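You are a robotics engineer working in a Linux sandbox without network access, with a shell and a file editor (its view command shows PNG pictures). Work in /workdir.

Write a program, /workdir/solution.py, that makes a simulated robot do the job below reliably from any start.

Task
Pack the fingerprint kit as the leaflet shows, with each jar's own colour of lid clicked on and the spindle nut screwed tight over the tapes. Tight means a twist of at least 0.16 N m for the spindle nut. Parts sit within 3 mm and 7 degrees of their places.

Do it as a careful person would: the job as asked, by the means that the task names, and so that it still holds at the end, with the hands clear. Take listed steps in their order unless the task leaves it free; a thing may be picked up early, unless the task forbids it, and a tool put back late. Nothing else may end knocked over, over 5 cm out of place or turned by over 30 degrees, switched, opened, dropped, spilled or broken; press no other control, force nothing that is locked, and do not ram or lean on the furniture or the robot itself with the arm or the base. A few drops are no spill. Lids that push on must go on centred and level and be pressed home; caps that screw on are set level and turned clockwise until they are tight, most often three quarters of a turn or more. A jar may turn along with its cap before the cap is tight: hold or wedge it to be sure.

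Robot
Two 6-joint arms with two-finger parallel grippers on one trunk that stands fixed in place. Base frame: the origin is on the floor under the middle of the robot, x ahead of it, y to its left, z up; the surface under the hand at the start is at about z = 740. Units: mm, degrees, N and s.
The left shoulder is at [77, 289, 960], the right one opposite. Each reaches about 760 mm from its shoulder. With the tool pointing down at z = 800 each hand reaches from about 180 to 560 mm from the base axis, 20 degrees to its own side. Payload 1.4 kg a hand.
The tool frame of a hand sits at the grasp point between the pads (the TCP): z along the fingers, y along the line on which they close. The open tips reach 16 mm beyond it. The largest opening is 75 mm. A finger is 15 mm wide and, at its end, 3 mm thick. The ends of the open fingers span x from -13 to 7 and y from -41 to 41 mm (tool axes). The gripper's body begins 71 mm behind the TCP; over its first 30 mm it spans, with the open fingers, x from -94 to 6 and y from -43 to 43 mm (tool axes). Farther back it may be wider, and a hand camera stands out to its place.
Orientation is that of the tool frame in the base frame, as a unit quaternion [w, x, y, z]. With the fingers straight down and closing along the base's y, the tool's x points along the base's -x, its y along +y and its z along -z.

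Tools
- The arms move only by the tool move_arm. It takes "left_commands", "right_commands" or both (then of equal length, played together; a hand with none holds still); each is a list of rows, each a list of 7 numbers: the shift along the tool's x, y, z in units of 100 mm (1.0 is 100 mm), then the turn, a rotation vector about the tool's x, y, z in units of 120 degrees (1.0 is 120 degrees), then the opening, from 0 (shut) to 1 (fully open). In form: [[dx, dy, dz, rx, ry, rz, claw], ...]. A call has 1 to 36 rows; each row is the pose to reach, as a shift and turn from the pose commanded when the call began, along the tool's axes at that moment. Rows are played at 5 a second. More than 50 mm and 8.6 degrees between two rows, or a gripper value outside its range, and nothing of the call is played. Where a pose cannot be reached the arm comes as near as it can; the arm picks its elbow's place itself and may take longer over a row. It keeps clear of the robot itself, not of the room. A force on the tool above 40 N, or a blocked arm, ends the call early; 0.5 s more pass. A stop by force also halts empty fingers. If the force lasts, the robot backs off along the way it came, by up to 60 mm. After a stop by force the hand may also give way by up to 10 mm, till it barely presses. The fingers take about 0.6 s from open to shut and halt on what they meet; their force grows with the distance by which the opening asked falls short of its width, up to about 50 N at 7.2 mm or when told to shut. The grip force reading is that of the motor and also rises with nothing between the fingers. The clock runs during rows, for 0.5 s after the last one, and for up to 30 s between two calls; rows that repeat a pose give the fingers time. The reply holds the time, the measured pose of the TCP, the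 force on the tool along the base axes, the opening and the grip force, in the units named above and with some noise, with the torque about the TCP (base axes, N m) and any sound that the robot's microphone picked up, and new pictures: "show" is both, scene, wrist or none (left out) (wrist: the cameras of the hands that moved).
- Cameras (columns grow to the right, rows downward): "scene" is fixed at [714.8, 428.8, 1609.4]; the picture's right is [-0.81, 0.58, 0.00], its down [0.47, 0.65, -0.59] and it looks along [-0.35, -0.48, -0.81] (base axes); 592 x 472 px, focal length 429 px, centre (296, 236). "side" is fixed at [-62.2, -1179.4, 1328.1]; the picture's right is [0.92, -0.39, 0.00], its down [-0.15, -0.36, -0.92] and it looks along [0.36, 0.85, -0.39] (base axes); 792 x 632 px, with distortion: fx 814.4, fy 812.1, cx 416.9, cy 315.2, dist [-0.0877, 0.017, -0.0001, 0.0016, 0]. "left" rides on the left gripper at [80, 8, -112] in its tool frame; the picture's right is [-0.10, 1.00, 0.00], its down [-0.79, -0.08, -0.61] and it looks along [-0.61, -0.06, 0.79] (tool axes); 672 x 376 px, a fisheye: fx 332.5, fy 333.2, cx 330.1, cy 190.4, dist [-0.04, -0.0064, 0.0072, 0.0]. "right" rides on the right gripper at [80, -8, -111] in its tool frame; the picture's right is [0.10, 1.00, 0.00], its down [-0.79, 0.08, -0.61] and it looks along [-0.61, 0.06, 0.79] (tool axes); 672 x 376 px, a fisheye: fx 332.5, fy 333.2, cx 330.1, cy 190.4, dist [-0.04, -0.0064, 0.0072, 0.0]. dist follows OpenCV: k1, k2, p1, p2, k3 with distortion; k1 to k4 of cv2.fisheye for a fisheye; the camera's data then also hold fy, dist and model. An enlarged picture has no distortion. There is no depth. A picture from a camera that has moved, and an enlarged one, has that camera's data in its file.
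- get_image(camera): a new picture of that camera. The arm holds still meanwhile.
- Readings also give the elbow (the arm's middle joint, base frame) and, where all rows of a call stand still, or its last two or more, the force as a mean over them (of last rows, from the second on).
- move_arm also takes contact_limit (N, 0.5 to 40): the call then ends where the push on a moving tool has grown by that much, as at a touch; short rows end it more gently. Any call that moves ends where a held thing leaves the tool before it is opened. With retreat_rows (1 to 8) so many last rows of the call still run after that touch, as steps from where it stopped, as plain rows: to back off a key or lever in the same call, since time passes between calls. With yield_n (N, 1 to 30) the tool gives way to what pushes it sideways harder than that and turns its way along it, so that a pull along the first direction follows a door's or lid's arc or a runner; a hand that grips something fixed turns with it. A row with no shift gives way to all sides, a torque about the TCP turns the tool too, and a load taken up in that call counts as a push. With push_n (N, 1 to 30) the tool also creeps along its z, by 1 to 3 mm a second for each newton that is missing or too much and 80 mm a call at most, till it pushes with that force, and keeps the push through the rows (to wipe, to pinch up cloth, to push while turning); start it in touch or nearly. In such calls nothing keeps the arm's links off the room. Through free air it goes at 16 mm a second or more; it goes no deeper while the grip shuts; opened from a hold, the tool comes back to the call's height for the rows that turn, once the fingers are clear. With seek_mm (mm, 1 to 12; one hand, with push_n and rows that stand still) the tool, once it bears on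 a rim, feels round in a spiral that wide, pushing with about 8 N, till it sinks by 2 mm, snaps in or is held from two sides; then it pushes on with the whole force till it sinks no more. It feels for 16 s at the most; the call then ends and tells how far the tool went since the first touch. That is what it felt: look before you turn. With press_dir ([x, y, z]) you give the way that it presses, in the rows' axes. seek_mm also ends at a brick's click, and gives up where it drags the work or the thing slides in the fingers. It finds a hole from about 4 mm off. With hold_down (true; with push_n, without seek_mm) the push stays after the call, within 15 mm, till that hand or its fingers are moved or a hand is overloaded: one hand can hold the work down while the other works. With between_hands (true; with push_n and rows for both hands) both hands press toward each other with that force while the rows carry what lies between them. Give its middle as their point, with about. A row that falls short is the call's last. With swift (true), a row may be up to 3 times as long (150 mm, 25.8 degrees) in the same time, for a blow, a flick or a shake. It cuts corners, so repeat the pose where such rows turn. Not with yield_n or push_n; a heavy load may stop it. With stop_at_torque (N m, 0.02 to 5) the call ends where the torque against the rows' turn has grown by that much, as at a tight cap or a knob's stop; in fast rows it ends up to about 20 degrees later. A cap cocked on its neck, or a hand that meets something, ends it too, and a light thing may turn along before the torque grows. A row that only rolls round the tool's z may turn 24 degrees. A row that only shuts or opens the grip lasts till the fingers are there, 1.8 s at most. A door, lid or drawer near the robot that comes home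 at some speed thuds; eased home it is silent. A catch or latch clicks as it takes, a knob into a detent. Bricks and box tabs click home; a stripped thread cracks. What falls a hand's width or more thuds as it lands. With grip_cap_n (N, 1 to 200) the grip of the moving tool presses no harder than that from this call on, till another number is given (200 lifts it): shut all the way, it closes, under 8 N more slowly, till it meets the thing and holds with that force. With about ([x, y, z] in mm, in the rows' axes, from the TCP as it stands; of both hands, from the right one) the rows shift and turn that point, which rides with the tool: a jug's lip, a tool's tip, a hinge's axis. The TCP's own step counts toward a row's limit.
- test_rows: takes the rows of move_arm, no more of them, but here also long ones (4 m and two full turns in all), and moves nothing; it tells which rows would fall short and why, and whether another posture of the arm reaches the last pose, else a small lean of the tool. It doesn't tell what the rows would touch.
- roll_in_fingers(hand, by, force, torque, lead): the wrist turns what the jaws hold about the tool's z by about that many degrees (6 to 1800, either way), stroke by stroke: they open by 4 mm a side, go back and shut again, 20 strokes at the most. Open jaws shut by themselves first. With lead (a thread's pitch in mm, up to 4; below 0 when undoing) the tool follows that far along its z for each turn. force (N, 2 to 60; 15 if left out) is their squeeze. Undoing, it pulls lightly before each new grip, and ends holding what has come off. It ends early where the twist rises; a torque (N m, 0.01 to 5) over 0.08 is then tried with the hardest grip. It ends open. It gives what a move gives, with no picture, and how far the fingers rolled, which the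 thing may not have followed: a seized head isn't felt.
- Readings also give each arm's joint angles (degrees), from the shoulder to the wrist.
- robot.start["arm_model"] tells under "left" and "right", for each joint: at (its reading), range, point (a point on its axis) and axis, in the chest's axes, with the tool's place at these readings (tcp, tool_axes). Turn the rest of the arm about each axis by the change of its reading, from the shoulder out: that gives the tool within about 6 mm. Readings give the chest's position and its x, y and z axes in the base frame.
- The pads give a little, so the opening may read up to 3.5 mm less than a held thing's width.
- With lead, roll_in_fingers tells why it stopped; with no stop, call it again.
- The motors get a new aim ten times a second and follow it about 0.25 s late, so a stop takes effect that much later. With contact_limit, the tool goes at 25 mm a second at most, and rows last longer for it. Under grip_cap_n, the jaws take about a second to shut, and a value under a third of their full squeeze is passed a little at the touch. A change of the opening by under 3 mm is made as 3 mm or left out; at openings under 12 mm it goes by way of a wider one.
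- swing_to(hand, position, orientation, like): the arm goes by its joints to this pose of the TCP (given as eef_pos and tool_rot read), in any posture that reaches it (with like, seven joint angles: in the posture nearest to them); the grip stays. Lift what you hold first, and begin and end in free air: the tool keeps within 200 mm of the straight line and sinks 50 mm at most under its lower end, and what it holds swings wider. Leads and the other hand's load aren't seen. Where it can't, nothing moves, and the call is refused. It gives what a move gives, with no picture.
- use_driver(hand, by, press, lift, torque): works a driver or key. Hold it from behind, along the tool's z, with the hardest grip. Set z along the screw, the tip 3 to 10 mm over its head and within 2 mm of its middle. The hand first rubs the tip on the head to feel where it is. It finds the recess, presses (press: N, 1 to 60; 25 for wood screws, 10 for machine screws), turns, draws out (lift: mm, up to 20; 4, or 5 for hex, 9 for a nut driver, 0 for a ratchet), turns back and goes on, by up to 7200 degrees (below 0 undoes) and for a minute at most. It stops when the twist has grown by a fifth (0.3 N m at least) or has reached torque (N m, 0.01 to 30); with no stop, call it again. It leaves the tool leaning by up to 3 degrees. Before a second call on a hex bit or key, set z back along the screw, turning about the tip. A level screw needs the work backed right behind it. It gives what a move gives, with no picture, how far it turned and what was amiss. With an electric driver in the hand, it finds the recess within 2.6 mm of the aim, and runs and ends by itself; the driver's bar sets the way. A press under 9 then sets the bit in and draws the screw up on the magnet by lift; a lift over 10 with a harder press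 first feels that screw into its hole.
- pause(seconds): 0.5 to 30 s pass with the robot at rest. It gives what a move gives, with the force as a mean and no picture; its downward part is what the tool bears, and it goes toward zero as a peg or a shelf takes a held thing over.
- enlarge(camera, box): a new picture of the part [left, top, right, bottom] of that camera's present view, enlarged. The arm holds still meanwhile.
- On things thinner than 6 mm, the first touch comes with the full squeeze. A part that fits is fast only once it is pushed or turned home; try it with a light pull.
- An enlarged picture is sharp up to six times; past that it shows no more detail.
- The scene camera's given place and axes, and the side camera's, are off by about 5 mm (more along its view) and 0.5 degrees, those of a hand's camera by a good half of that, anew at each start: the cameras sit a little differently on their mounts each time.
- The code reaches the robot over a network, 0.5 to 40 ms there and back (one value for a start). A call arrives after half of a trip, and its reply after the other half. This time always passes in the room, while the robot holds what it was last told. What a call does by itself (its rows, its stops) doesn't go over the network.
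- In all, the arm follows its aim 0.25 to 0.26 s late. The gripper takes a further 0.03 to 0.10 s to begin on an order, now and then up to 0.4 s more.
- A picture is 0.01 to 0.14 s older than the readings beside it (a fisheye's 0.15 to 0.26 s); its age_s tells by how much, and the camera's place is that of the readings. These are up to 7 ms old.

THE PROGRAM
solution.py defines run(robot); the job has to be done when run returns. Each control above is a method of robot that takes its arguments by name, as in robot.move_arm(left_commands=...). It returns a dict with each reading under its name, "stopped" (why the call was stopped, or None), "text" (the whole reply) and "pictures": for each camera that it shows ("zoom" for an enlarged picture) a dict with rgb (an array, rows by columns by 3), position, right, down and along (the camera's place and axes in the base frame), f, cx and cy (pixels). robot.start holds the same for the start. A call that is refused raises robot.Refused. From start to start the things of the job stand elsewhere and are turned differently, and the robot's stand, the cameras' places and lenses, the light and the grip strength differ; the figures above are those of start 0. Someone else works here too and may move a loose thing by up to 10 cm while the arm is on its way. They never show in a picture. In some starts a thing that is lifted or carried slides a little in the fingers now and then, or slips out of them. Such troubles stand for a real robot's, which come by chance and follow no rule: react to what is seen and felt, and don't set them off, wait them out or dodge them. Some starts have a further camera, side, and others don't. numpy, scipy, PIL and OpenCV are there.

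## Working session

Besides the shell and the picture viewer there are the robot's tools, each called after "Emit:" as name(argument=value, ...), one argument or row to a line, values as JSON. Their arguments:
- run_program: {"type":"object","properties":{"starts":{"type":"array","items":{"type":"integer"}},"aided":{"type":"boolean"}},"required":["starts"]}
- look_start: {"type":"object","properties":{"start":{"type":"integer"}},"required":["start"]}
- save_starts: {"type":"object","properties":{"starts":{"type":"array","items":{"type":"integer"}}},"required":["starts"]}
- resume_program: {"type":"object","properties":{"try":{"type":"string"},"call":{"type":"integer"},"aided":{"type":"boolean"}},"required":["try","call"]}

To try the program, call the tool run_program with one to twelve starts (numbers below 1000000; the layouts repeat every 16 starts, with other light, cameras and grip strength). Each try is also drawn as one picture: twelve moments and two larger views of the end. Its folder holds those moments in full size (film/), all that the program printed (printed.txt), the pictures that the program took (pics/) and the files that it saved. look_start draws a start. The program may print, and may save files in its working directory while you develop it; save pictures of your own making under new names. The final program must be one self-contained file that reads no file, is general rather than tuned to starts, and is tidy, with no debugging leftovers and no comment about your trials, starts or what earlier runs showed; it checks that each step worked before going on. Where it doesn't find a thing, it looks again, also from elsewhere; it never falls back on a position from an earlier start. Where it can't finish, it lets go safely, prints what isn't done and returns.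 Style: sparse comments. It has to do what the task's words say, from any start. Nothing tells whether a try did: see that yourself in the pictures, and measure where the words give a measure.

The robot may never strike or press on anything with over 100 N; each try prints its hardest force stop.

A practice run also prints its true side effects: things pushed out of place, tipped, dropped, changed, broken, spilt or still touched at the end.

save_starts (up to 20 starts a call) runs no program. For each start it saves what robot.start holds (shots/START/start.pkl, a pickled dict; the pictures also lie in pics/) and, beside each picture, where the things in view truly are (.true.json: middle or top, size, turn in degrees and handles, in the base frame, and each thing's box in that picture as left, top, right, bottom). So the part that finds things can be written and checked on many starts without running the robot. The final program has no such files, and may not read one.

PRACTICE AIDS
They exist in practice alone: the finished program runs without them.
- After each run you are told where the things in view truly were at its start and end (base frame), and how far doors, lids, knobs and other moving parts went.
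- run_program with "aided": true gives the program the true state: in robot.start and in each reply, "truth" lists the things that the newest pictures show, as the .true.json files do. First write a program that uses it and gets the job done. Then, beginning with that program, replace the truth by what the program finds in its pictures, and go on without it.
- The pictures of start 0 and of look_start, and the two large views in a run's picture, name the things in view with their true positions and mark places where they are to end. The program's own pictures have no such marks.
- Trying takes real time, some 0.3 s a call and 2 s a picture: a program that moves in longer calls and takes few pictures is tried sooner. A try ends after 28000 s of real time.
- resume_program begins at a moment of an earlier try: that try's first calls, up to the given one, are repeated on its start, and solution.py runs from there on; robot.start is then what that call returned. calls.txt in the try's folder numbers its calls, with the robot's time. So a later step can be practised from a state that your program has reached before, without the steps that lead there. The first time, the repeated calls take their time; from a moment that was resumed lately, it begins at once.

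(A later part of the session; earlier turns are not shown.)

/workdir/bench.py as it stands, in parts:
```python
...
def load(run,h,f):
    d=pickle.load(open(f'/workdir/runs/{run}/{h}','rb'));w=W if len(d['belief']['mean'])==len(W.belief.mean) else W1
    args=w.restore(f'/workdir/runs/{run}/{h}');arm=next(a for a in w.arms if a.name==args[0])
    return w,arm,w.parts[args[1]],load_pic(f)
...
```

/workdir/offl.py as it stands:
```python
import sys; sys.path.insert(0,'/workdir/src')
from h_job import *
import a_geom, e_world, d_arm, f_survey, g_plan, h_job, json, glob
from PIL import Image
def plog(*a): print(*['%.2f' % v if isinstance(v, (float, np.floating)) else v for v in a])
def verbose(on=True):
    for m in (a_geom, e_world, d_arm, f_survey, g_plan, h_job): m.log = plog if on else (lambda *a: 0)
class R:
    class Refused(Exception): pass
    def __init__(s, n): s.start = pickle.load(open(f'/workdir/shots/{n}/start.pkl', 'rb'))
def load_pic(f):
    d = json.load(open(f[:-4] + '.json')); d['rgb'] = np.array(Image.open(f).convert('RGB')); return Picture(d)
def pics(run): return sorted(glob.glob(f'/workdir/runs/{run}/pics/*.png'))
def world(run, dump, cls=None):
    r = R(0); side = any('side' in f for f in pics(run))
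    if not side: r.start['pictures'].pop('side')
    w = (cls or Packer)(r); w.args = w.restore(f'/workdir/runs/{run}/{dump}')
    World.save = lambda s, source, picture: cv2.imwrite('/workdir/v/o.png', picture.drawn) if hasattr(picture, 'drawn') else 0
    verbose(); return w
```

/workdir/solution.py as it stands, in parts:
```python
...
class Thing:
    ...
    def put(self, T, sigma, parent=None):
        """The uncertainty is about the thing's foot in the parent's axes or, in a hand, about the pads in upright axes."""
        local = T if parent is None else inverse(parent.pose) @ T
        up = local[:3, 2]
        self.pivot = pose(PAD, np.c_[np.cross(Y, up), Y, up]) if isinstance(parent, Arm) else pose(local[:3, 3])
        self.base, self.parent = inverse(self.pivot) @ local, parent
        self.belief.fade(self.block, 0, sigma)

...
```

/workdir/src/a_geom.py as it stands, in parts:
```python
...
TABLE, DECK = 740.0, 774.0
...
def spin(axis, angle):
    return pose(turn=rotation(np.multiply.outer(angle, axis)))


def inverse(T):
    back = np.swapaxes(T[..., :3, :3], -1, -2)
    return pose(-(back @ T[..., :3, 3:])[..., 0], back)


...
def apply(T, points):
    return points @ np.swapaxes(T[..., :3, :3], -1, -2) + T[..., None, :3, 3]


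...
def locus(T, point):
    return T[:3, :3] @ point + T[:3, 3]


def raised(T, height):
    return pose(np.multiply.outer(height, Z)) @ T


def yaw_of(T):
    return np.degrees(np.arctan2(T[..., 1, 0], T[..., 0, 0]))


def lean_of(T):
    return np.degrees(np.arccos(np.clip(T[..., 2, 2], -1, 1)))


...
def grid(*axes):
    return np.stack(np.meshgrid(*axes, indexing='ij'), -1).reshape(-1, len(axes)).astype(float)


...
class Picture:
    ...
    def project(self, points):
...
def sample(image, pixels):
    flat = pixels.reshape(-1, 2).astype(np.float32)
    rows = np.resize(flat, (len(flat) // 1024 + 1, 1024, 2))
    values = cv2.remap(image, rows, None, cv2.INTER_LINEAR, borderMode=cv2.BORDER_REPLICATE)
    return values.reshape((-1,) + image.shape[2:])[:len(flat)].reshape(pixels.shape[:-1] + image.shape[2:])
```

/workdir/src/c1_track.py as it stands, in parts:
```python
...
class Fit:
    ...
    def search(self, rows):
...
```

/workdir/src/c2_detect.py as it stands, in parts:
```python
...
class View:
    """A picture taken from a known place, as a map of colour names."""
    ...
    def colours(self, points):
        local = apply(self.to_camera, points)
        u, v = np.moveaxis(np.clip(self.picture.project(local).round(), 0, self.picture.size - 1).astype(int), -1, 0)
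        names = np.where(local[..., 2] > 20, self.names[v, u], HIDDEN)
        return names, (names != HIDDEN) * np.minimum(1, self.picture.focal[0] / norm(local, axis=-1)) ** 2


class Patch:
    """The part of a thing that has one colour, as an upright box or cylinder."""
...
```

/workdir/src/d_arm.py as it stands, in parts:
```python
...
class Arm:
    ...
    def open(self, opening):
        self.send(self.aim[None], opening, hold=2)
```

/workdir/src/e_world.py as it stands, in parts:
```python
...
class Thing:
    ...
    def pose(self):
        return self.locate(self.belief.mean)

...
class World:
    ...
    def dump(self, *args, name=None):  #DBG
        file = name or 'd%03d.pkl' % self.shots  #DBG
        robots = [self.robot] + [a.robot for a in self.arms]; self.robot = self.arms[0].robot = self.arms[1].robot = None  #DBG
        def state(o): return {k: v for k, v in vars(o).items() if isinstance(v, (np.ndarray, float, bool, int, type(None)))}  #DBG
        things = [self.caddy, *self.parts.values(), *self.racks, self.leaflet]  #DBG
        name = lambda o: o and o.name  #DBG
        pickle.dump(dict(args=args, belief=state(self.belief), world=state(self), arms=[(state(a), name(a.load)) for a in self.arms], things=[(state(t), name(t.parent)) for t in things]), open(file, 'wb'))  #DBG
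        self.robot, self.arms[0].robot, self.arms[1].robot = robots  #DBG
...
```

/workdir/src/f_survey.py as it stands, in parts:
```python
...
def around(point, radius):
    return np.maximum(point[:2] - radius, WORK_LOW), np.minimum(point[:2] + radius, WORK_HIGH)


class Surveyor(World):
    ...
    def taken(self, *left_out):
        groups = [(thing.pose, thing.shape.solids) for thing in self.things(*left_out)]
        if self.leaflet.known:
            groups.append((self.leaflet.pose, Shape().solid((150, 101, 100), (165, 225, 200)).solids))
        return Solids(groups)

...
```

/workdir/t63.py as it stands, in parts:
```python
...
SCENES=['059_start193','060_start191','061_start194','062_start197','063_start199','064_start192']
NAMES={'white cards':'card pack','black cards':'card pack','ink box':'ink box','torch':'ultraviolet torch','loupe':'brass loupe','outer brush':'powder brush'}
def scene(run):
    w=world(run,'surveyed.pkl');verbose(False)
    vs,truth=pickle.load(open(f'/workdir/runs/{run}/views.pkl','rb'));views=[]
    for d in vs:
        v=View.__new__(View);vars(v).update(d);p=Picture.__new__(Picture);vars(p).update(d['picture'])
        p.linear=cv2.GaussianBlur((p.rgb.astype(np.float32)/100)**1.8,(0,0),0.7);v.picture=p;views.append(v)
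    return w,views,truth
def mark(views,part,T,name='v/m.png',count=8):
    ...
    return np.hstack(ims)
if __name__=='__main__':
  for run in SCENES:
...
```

```bash
cd /workdir; cat > t64.py <<'EOF'
from t63 import *
View.camera=lambda s,x,p: inverse(s.to_camera);View.name='view'
def stand(part,T,spread):
    part.put(T,[spread,spread,0.5,0.5,0.5,0.01 if part.is_round and lean_of(T)<45 else 1.5*spread])
def outline_match(w,views,part,T):
    c=locus(T,part.middle)
    views=sorted(views,key=lambda v:-v.colours(c[None])[1][0]*v.picture.focal[0]/norm(v.eye-c))[:7]
    sc=[]
    for k,view in enumerate(views[:3][::-1]+views):
        stand(part,T,6 if k<3 else 2)
        fit,_=w.fit(view,view.picture,part,[])
        if k>=3 and fit.size>=20: sc.append(fit.score/max(fit.length,1)+0.4)
        if fit.share>0.5:
            N=inverse(view.to_camera)@fit.pose;d=N@inverse(T)
            m0,m1=locus(T,part.middle),locus(N,part.middle)
            T=pose(m1*[1,1,0])@spin(Z,yaw_of(d))@pose(-m0*[1,1,0])@T
    part.base=None
    return np.mean(sc) if sc else 0,T
if __name__=='__main__':
  rows=[];best={}
  for run in SCENES:
    w,views,truth=scene(run)
    for name,tn in NAMES.items():
        part=w.parts[name]
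        if part.known: continue
        print(run,name,[(t['centre'],t['tilt'],t['yaw']) for t in truth if t['name']==tn and norm(np.array(t['centre'][:2])-part.last[:2])<100])
        patch=Patch(part.patch.colour,(8,28),0,66,False) if not part.is_round else part.patch
        opts=[];t=time.time()
        for rest in [pose(),*part.kind.rests]:
            for s,T in patch.search(views,raised(rest,TABLE),range(0,180,15),*around(part.last,200),w.taken())[:2]:
                if s<0.25: continue
                c=pose(locus(T,patch.centre))
                for flip in (0,180)[:1+(part.is_round and lean_of(rest)>45)]:
                    e,N=outline_match(w,views,part,c@spin(Z,flip)@inverse(c)@T)
                    opts.append((e+0.5*s,e,s,round(float(lean_of(rest))),round(rest[2,3]),N))
        opts.sort(key=lambda o:-o[0])
        for o in opts[:4]: print('     tot %.2f e %.2f c %.2f'%o[:3],o[3:5],locus(o[5],part.middle).round(),round(np.degrees(np.arctan2(o[5][1,2],o[5][0,2]))))
        if opts: best[run,name]=opts[0][5];rows.append(mark(views,part,opts[0][5],count=4))
  pickle.dump(best,open('v/t64.pkl','wb'))
  if len(rows)%2: rows.append(0*rows[0])
  im=np.vstack([np.hstack(rows[i:i+2]) for i in range(0,len(rows),2)]);cv2.imwrite('v/m.png',im[:1600]);cv2.imwrite('v/m2.png',im[1600:])
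EOF
time python3 t64.py
```

```text
059_start193 black cards [([634.0, -242.0, 781.0], 0, -86.0), ([637.0, -290.0, 781.0], 0, -87.0)]
     tot 1.23 e 0.91 c 0.63 (0, 0) [ 637. -296.  773.] 0
     tot 0.87 e 0.66 c 0.41 (0, 0) [ 656. -277.  773.] 0
     tot 0.76 e 0.49 c 0.54 (90, 28) [ 636. -260.  768.] 42
     tot 0.58 e 0.39 c 0.38 (90, 8) [ 565. -182.  748.] -10
059_start193 ink box [([633.0, -195.0, 786.0], 11, -87.0)]
     tot 0.96 e 0.68 c 0.55 (0, 0) [ 640. -204.  773.] 0
     tot 0.80 e 0.55 c 0.50 (90, 28) [ 632. -202.  768.] -3
059_start193 torch [([369.0, -222.0, 754.0], 88, 113.0)]
     tot 0.98 e 0.56 c 0.84 (88, 12) [ 366. -221.  753.] -152
     tot 0.97 e 0.57 c 0.80 (88, 12) [ 366. -221.  753.] -152
     tot 0.93 e 0.51 c 0.84 (88, 12) [ 364. -222.  753.] 30
     tot 0.89 e 0.49 c 0.80 (88, 12) [ 364. -223.  753.] 31
059_start193 loupe [([413.0, -320.0, 759.0], 90, 75.0)]
     tot 0.93 e 0.58 c 0.71 (90, 19) [ 410. -319.  759.] 165
     tot 0.76 e 0.40 c 0.71 (90, 19) [ 415. -320.  759.] -20
     tot 0.63 e 0.30 c 0.65 (0, 0) [ 416. -320.  762.] 0
059_start193 outer brush [([606.0, 212.0, 749.0], 87, -45.0)]
     tot 1.07 e 0.69 c 0.76 (87, 6) [603. 210. 749.] 168
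     tot 1.04 e 0.72 c 0.65 (87, 6) [603. 209. 749.] 168
     tot 0.86 e 0.48 c 0.76 (87, 6) [635. 206. 749.] -6
     tot 0.79 e 0.41 c 0.75 (0, 0) [536. 302. 807.] 0
060_start191 white cards [([405.0, -261.0, 748.0], 90, 1.0)]
     tot 0.82 e 0.61 c 0.42 (90, 8) [ 406. -256.  748.] -180
     tot 0.78 e 0.49 c 0.58 (0, 0) [ 616. -186.  773.] 0
     tot 0.73 e 0.51 c 0.45 (90, 28) [ 652. -377.  768.] 4
     tot 0.71 e 0.46 c 0.49 (0, 0) [ 646. -391.  773.] 0
060_start191 black cards [([260.0, -433.0, 748.0], 90, -55.0)]
     tot 0.89 e 0.51 c 0.76 (90, 8) [ 255. -436.  748.] 36
     tot 0.59 e 0.45 c 0.27 (90, 8) [ 395. -604.  748.] 91
     tot 0.52 e 0.36 c 0.33 (90, 28) [ 389. -618.  768.] -86
     tot 0.51 e 0.29 c 0.43 (90, 28) [ 254. -426.  768.] 62
060_start191 ink box [([410.0, -299.0, 768.0], 90, -87.0)]
     tot 1.25 e 0.84 c 0.82 (90, 28) [ 411. -302.  768.] 4
     tot 0.99 e 0.63 c 0.72 (0, 0) [ 406. -303.  773.] 0
     tot 0.78 e 0.63 c 0.30 (90, 8) [ 405. -258.  748.] 178
     tot 0.54 e 0.34 c 0.40 (90, 8) [ 414. -291.  748.] 149
060_start191 torch [([341.0, -421.0, 754.0], 88, -145.0)]
     tot 1.10 e 0.68 c 0.83 (88, 12) [ 343. -424.  753.] 123
     tot 1.00 e 0.68 c 0.64 (88, 12) [ 343. -424.  753.] 123
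     tot 0.78 e 0.36 c 0.83 (88, 12) [ 341. -423.  753.] -53
     tot 0.65 e 0.32 c 0.64 (88, 12) [ 332. -407.  753.] -56
060_start191 loupe [([506.0, -291.0, 762.0], 0, -111.0)]
     tot 0.99 e 0.72 c 0.55 (0, 0) [ 508. -294.  762.] 0
     tot 0.62 e 0.34 c 0.55 (90, 19) [ 505. -294.  759.] -47
     tot 0.61 e 0.34 c 0.55 (90, 19) [ 502. -292.  759.] 134
     tot 0.52 e 0.35 c 0.34 (90, 19) [ 498. -306.  759.] 59
060_start191 outer brush [([546.0, 452.0, 749.0], 87, -66.0)]
     tot 0.93 e 0.63 c 0.60 (87, 6) [546. 451. 749.] -158
     tot 0.92 e 0.66 c 0.52 (87, 6) [545. 447. 749.] -158
     tot 0.63 e 0.37 c 0.52 (87, 6) [603. 471. 749.] 20
     tot 0.62 e 0.32 c 0.60 (87, 6) [590. 466. 749.] 20
061_start194 white cards [([378.0, -437.0, 748.0], 90, -66.0), ([396.0, -380.0, 748.0], 90, -44.0)]
     tot 0.58 e 0.40 c 0.36 (90, 28) [ 377. -446.  768.] 7
     tot 0.51 e 0.34 c 0.36 (90, 8) [ 378. -445.  748.] 130
     tot 0.51 e 0.38 c 0.27 (0, 0) [ 373. -446.  773.] 0
061_start194 black cards [([378.0, -437.0, 748.0], 90, -66.0), ([396.0, -380.0, 748.0], 90, -44.0)]
     tot 0.62 e 0.39 c 0.46 (90, 8) [ 397. -389.  748.] -13
     tot 0.59 e 0.39 c 0.41 (0, 0) [ 404. -379.  773.] 0
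     tot 0.54 e 0.38 c 0.31 (90, 8) [ 429. -336.  748.] 45
     tot 0.54 e 0.40 c 0.27 (0, 0) [ 458. -336.  773.] 0
061_start194 ink box [([353.0, -344.0, 759.0], 90, -47.0)]
     tot 0.74 e 0.43 c 0.62 (90, 8) [ 352. -347.  748.] 133
     tot 0.61 e 0.36 c 0.51 (90, 28) [ 348. -342.  768.] -50
     tot 0.56 e 0.30 c 0.51 (0, 0) [ 353. -338.  773.] 0
061_start194 torch []
061_start194 loupe [([365.0, -409.0, 775.0], 90, -82.0)]
     tot 0.68 e 0.46 c 0.44 (90, 19) [ 357. -394.  759.] -170
     tot 0.53 e 0.28 c 0.50 (0, 0) [ 369. -406.  762.] 0
     tot 0.51 e 0.29 c 0.44 (90, 19) [ 366. -408.  759.] -12
061_start194 outer brush [([436.0, 307.0, 749.0], 87, -10.0)]
     tot 1.05 e 0.76 c 0.58 (87, 6) [433. 308. 749.] 81
     tot 1.05 e 0.78 c 0.55 (87, 6) [432. 307. 749.] 81
     tot 0.85 e 0.51 c 0.67 (0, 0) [570. 256. 807.] 0
     tot 0.67 e 0.38 c 0.58 (87, 6) [428. 275. 749.] -99
062_start197 white cards [([314.0, -293.0, 748.0], 90, 67.0)]
     tot 1.37 e 0.93 c 0.88 (90, 8) [ 315. -291.  748.] 67
     tot 0.85 e 0.57 c 0.56 (90, 28) [ 304. -303.  768.] -24
     tot 0.57 e 0.31 c 0.52 (0, 0) [ 315. -285.  773.] 0
     tot 0.40 e 0.25 c 0.30 (0, 0) [ 498. -493.  773.] 0
062_start197 black cards [([346.0, -182.0, 768.0], 90, -78.0)]
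     tot 1.37 e 0.93 c 0.87 (90, 28) [ 348. -179.  768.] 12
     tot 1.00 e 0.60 c 0.80 (0, 0) [ 347. -192.  773.] 0
     tot 0.61 e 0.36 c 0.48 (90, 8) [ 356. -203.  748.] 97
     tot 0.49 e 0.36 c 0.26 (0, 0) [ 172. -113.  773.] 0
062_start197 ink box [([345.0, -421.0, 768.0], 90, -84.0)]
     tot 1.38 e 0.95 c 0.85 (90, 28) [ 346. -418.  768.] 6
     tot 1.15 e 0.95 c 0.40 (90, 28) [ 346. -418.  768.] 6
     tot 1.05 e 0.67 c 0.76 (0, 0) [ 341. -416.  773.] 0
     tot 0.46 e 0.26 c 0.40 (90, 8) [ 352. -415.  748.] 121
062_start197 torch [([330.0, 124.0, 754.0], 88, -103.0)]
     tot 1.08 e 0.64 c 0.87 (88, 12) [332. 126. 753.] 167
     tot 0.97 e 0.64 c 0.66 (88, 12) [332. 126. 753.] 168
     tot 0.92 e 0.49 c 0.87 (88, 12) [331. 123. 753.] -19
     tot 0.78 e 0.45 c 0.66 (88, 12) [328. 129. 753.] -4
062_start197 loupe [([624.0, -271.0, 759.0], 90, -116.0)]
     tot 0.92 e 0.58 c 0.67 (90, 19) [ 625. -270.  759.] 154
     tot 0.82 e 0.49 c 0.67 (90, 19) [ 641. -277.  759.] -27
     tot 0.82 e 0.58 c 0.47 (90, 19) [ 625. -270.  759.] 155
     tot 0.65 e 0.34 c 0.63 (0, 0) [ 630. -270.  762.] 0
062_start197 outer brush [([307.0, 335.0, 749.0], 87, 4.0)]
     tot 1.05 e 0.73 c 0.64 (87, 6) [315. 336. 749.] 93
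     tot 1.04 e 0.75 c 0.59 (87, 6) [318. 335. 749.] 89
     tot 0.86 e 0.50 c 0.71 (0, 0) [513. 332. 807.] 0
     tot 0.79 e 0.47 c 0.64 (87, 6) [312. 306. 749.] -87
063_start199 white cards [([331.0, -448.0, 748.0], 90, -108.0)]
     tot 0.94 e 0.54 c 0.80 (90, 8) [ 329. -440.  748.] 166
     tot 0.73 e 0.46 c 0.54 (0, 0) [ 338. -453.  773.] 0
     tot 0.62 e 0.35 c 0.55 (90, 28) [ 330. -452.  768.] -92
     tot 0.47 e 0.32 c 0.29 (90, 28) [ 573. -599.  768.] -90
063_start199 black cards [([566.0, -210.0, 748.0], 90, -172.0)]
     tot 0.78 e 0.49 c 0.59 (90, 28) [ 541. -218.  768.] -83
     tot 0.70 e 0.36 c 0.68 (90, 8) [ 570. -206.  748.] 62
     tot 0.57 e 0.44 c 0.26 (90, 8) [ 449. -205.  748.] 166
     tot 0.54 e 0.28 c 0.52 (0, 0) [ 553. -218.  773.] 0
063_start199 ink box [([255.0, -173.0, 768.0], 90, -46.0)]
     tot 1.31 e 0.89 c 0.82 (90, 28) [ 255. -174.  768.] 44
     tot 1.21 e 0.91 c 0.60 (90, 28) [ 255. -174.  768.] 44
     tot 1.04 e 0.65 c 0.77 (0, 0) [ 257. -168.  773.] 0
     tot 0.96 e 0.67 c 0.58 (0, 0) [ 257. -167.  773.] 0
063_start199 torch [([255.0, -415.0, 754.0], 88, 102.0)]
     tot 1.00 e 0.59 c 0.82 (88, 12) [ 256. -415.  753.] 13
     tot 0.95 e 0.59 c 0.73 (88, 12) [ 255. -417.  753.] 10
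     tot 0.89 e 0.48 c 0.82 (88, 12) [ 257. -422.  753.] -165
     tot 0.87 e 0.51 c 0.73 (88, 12) [ 259. -418.  753.] -165
063_start199 loupe [([562.0, -416.0, 759.0], 90, 71.0)]
     tot 0.97 e 0.64 c 0.66 (90, 19) [ 562. -417.  759.] 158
     tot 0.87 e 0.65 c 0.45 (90, 19) [ 562. -417.  759.] 158
     tot 0.73 e 0.40 c 0.66 (90, 19) [ 571. -419.  759.] -10
     tot 0.66 e 0.33 c 0.66 (0, 0) [ 566. -416.  762.] 0
063_start199 outer brush [([513.0, -84.0, 749.0], 87, -127.0)]
     tot 1.09 e 0.70 c 0.77 (87, 6) [512. -86. 749.] 142
     tot 1.04 e 0.67 c 0.74 (87, 6) [512. -86. 749.] 142
     tot 0.82 e 0.44 c 0.77 (87, 6) [ 539. -105.  749.] -38
     tot 0.79 e 0.42 c 0.74 (87, 6) [ 551. -117.  749.] -42
064_start192 white cards [([418.0, -184.0, 768.0], 90, -70.0)]
     tot 1.20 e 0.97 c 0.45 (90, 28) [ 419. -183.  768.] 19
     tot 0.94 e 0.70 c 0.48 (0, 0) [ 415. -186.  773.] 0
     tot 0.77 e 0.50 c 0.54 (0, 0) [ 615. -191.  773.] 0
     tot 0.53 e 0.34 c 0.36 (90, 28) [ 614. -198.  768.] -1
064_start192 black cards [([479.0, -445.0, 748.0], 90, 162.0)]
     tot 1.25 e 0.87 c 0.77 (90, 8) [ 478. -445.  748.] 161
     tot 0.50 e 0.26 c 0.48 (90, 28) [ 459. -450.  768.] -65
     tot 0.46 e 0.22 c 0.49 (0, 0) [ 450. -447.  773.] 0
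     tot 0.42 e 0.26 c 0.31 (90, 28) [ 377. -585.  768.] -106
064_start192 torch [([215.0, -241.0, 754.0], 88, -92.0)]
     tot 0.95 e 0.54 c 0.83 (88, 12) [ 215. -251.  753.] -5
     tot 0.90 e 0.53 c 0.73 (88, 12) [ 215. -251.  753.] -5
     tot 0.80 e 0.38 c 0.83 (88, 12) [ 215. -239.  753.] -179
     tot 0.75 e 0.38 c 0.73 (88, 12) [ 224. -239.  753.] 178
064_start192 loupe [([512.0, -285.0, 759.0], 90, 48.0)]
     tot 0.95 e 0.61 c 0.68 (90, 19) [ 513. -286.  759.] 138
     tot 0.73 e 0.39 c 0.68 (90, 19) [ 513. -282.  759.] -39
     tot 0.60 e 0.28 c 0.65 (0, 0) [ 517. -289.  762.] 0
064_start192 outer brush [([217.0, 353.0, 749.0], 87, -150.0)]
     tot 0.91 e 0.71 c 0.40 (87, 6) [218. 347. 749.] -64
     tot 0.91 e 0.72 c 0.37 (87, 6) [221. 354. 749.] -61
     tot 0.69 e 0.49 c 0.40 (87, 6) [206. 382. 749.] 118
     tot 0.68 e 0.49 c 0.37 (87, 6) [206. 382. 749.] 118
real	1m26.674s
user	2m6.058s
sys	0m0.495s
```

View /workdir/v/m2.png

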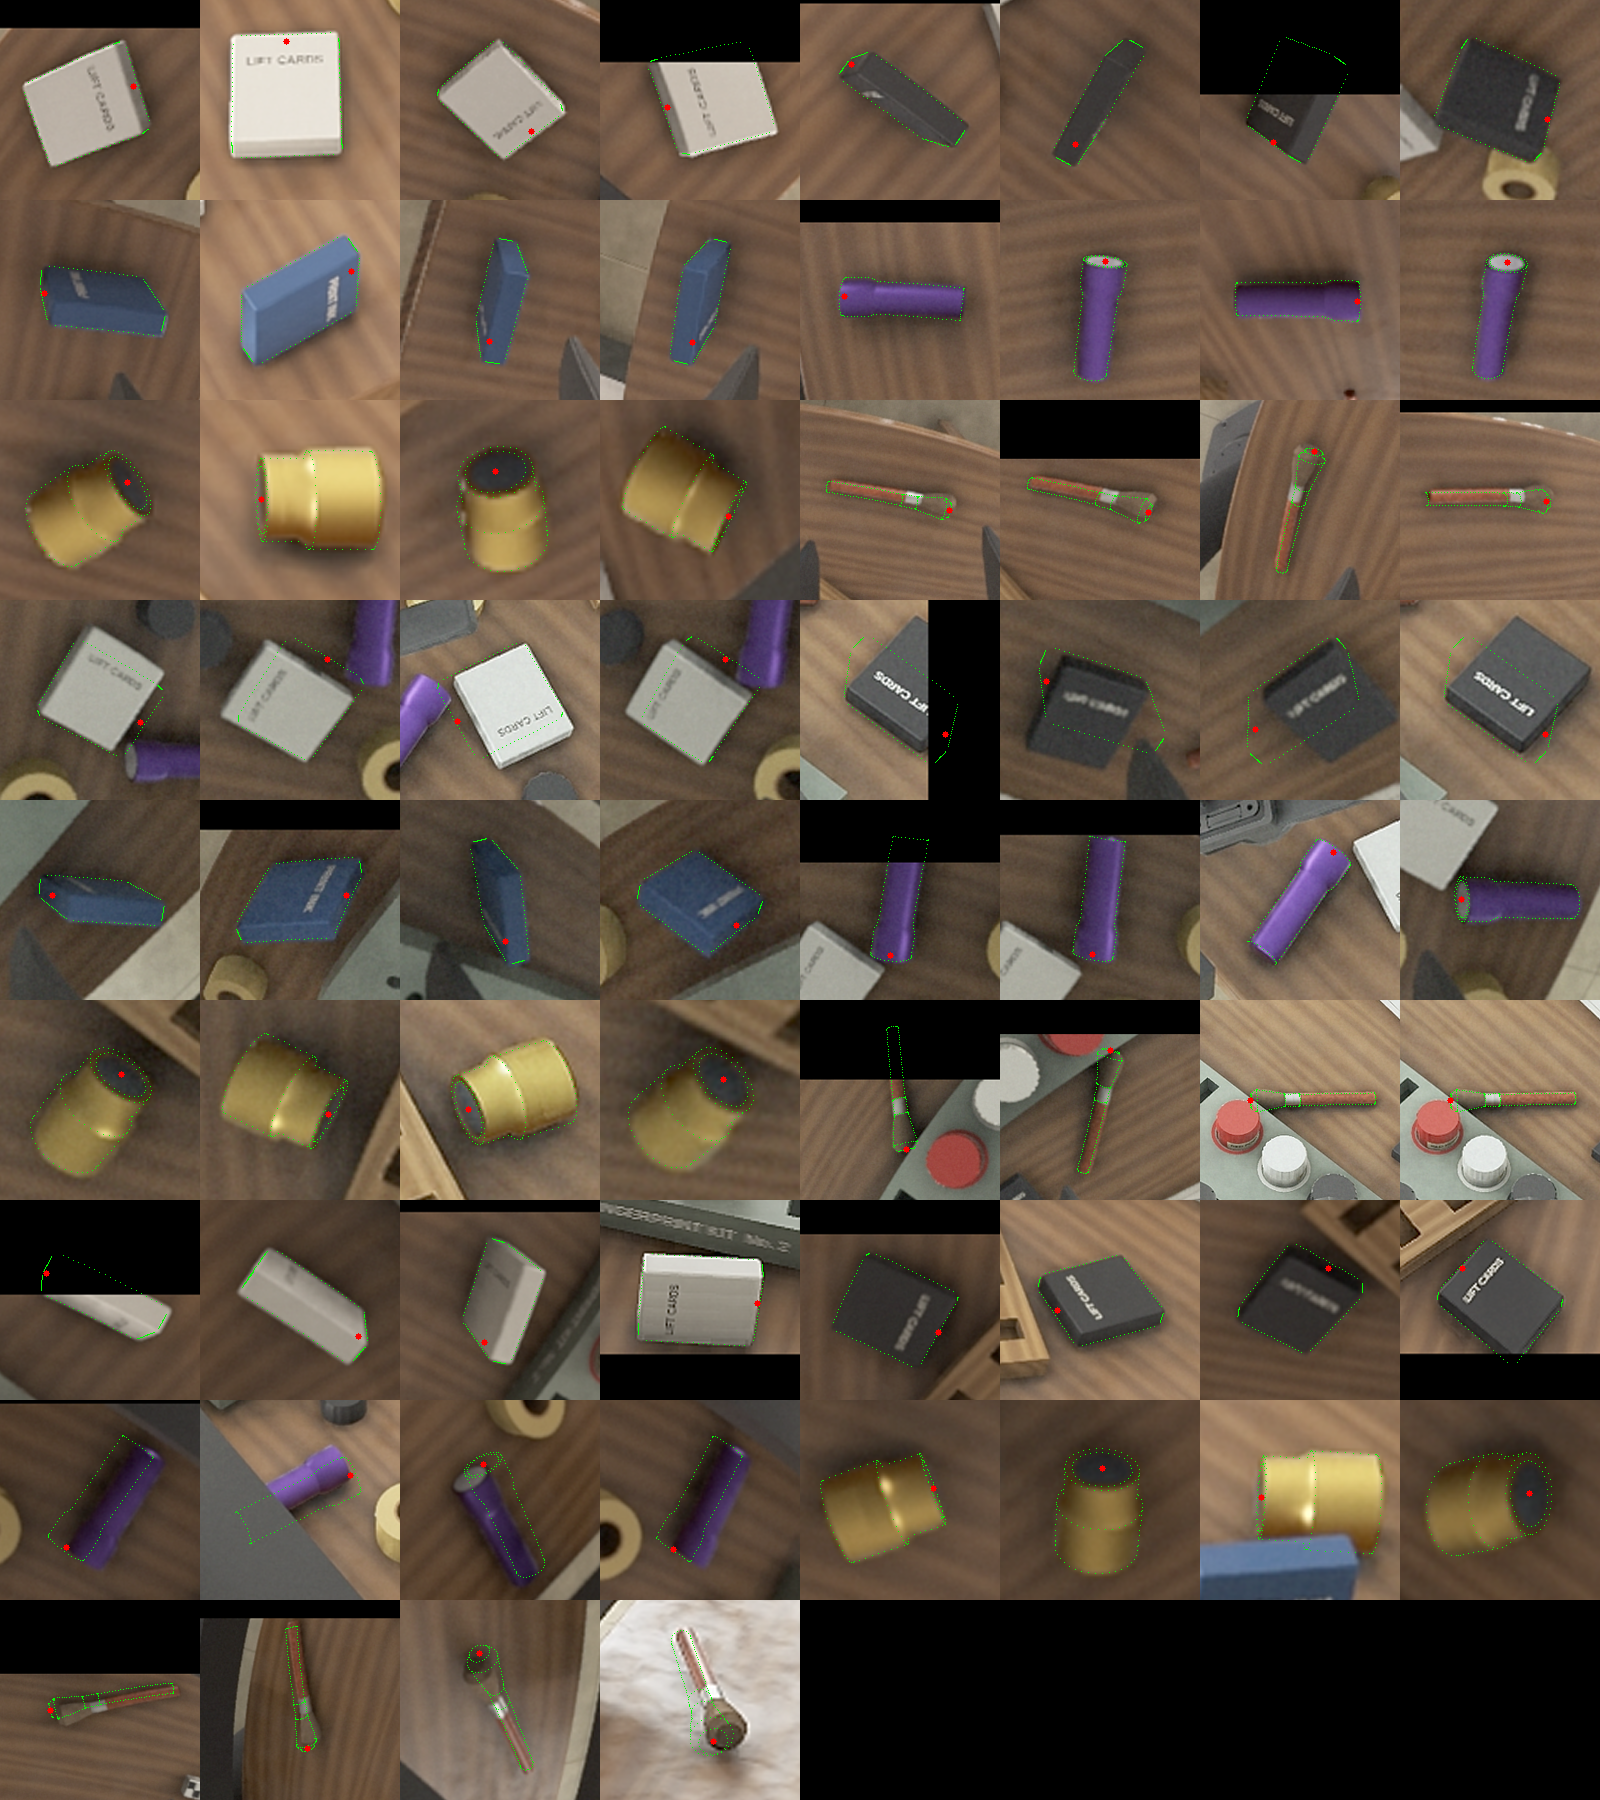

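```bash
cd /workdir && cat > t65.py <<'EOF'
from t63 import *
best=pickle.load(open('v/t64.pkl','rb'));rows=[]
for run,name in [('062_start197','white cards'),('062_start197','black cards'),('062_start197','ink box'),('064_start192','white cards'),('064_start192','black cards'),('063_start199','ink box'),('060_start191','ink box')]:
    w,views,truth=scene(run);T=best[run,name];ims=[]
    for v in views:
        eye=apply(inverse(T),v.eye[None])[0]-33*Z;s=np.sign(eye[0])
        P=grid([8*s],np.arange(-35,35,0.5),np.arange(-7,73,0.5))
        wt=v.colours(apply(T,P))[1].mean();res=v.picture.focal[0]*abs(eye[0])/norm(eye)**2*(wt>0)
        im=sample(v.picture.rgb[:,:,::-1].copy(),v.picture.project(apply(v.to_camera@T,P))).reshape(140,160,3).transpose(1,0,2)[::-1]
        im=np.ascontiguousarray((255*(im/255)**0.7).astype(np.uint8));cv2.putText(im,'%.2f'%res,(2,10),0,0.35,(0,255,255))
        ims.append((res,im))
    ims.sort(key=lambda i:-i[0]);rows.append(np.hstack([i[1] for i in ims[:10]]))
cv2.imwrite('v/m.png',np.vstack(rows))
EOF
python3 t65.py
```

```text
(no output)
```

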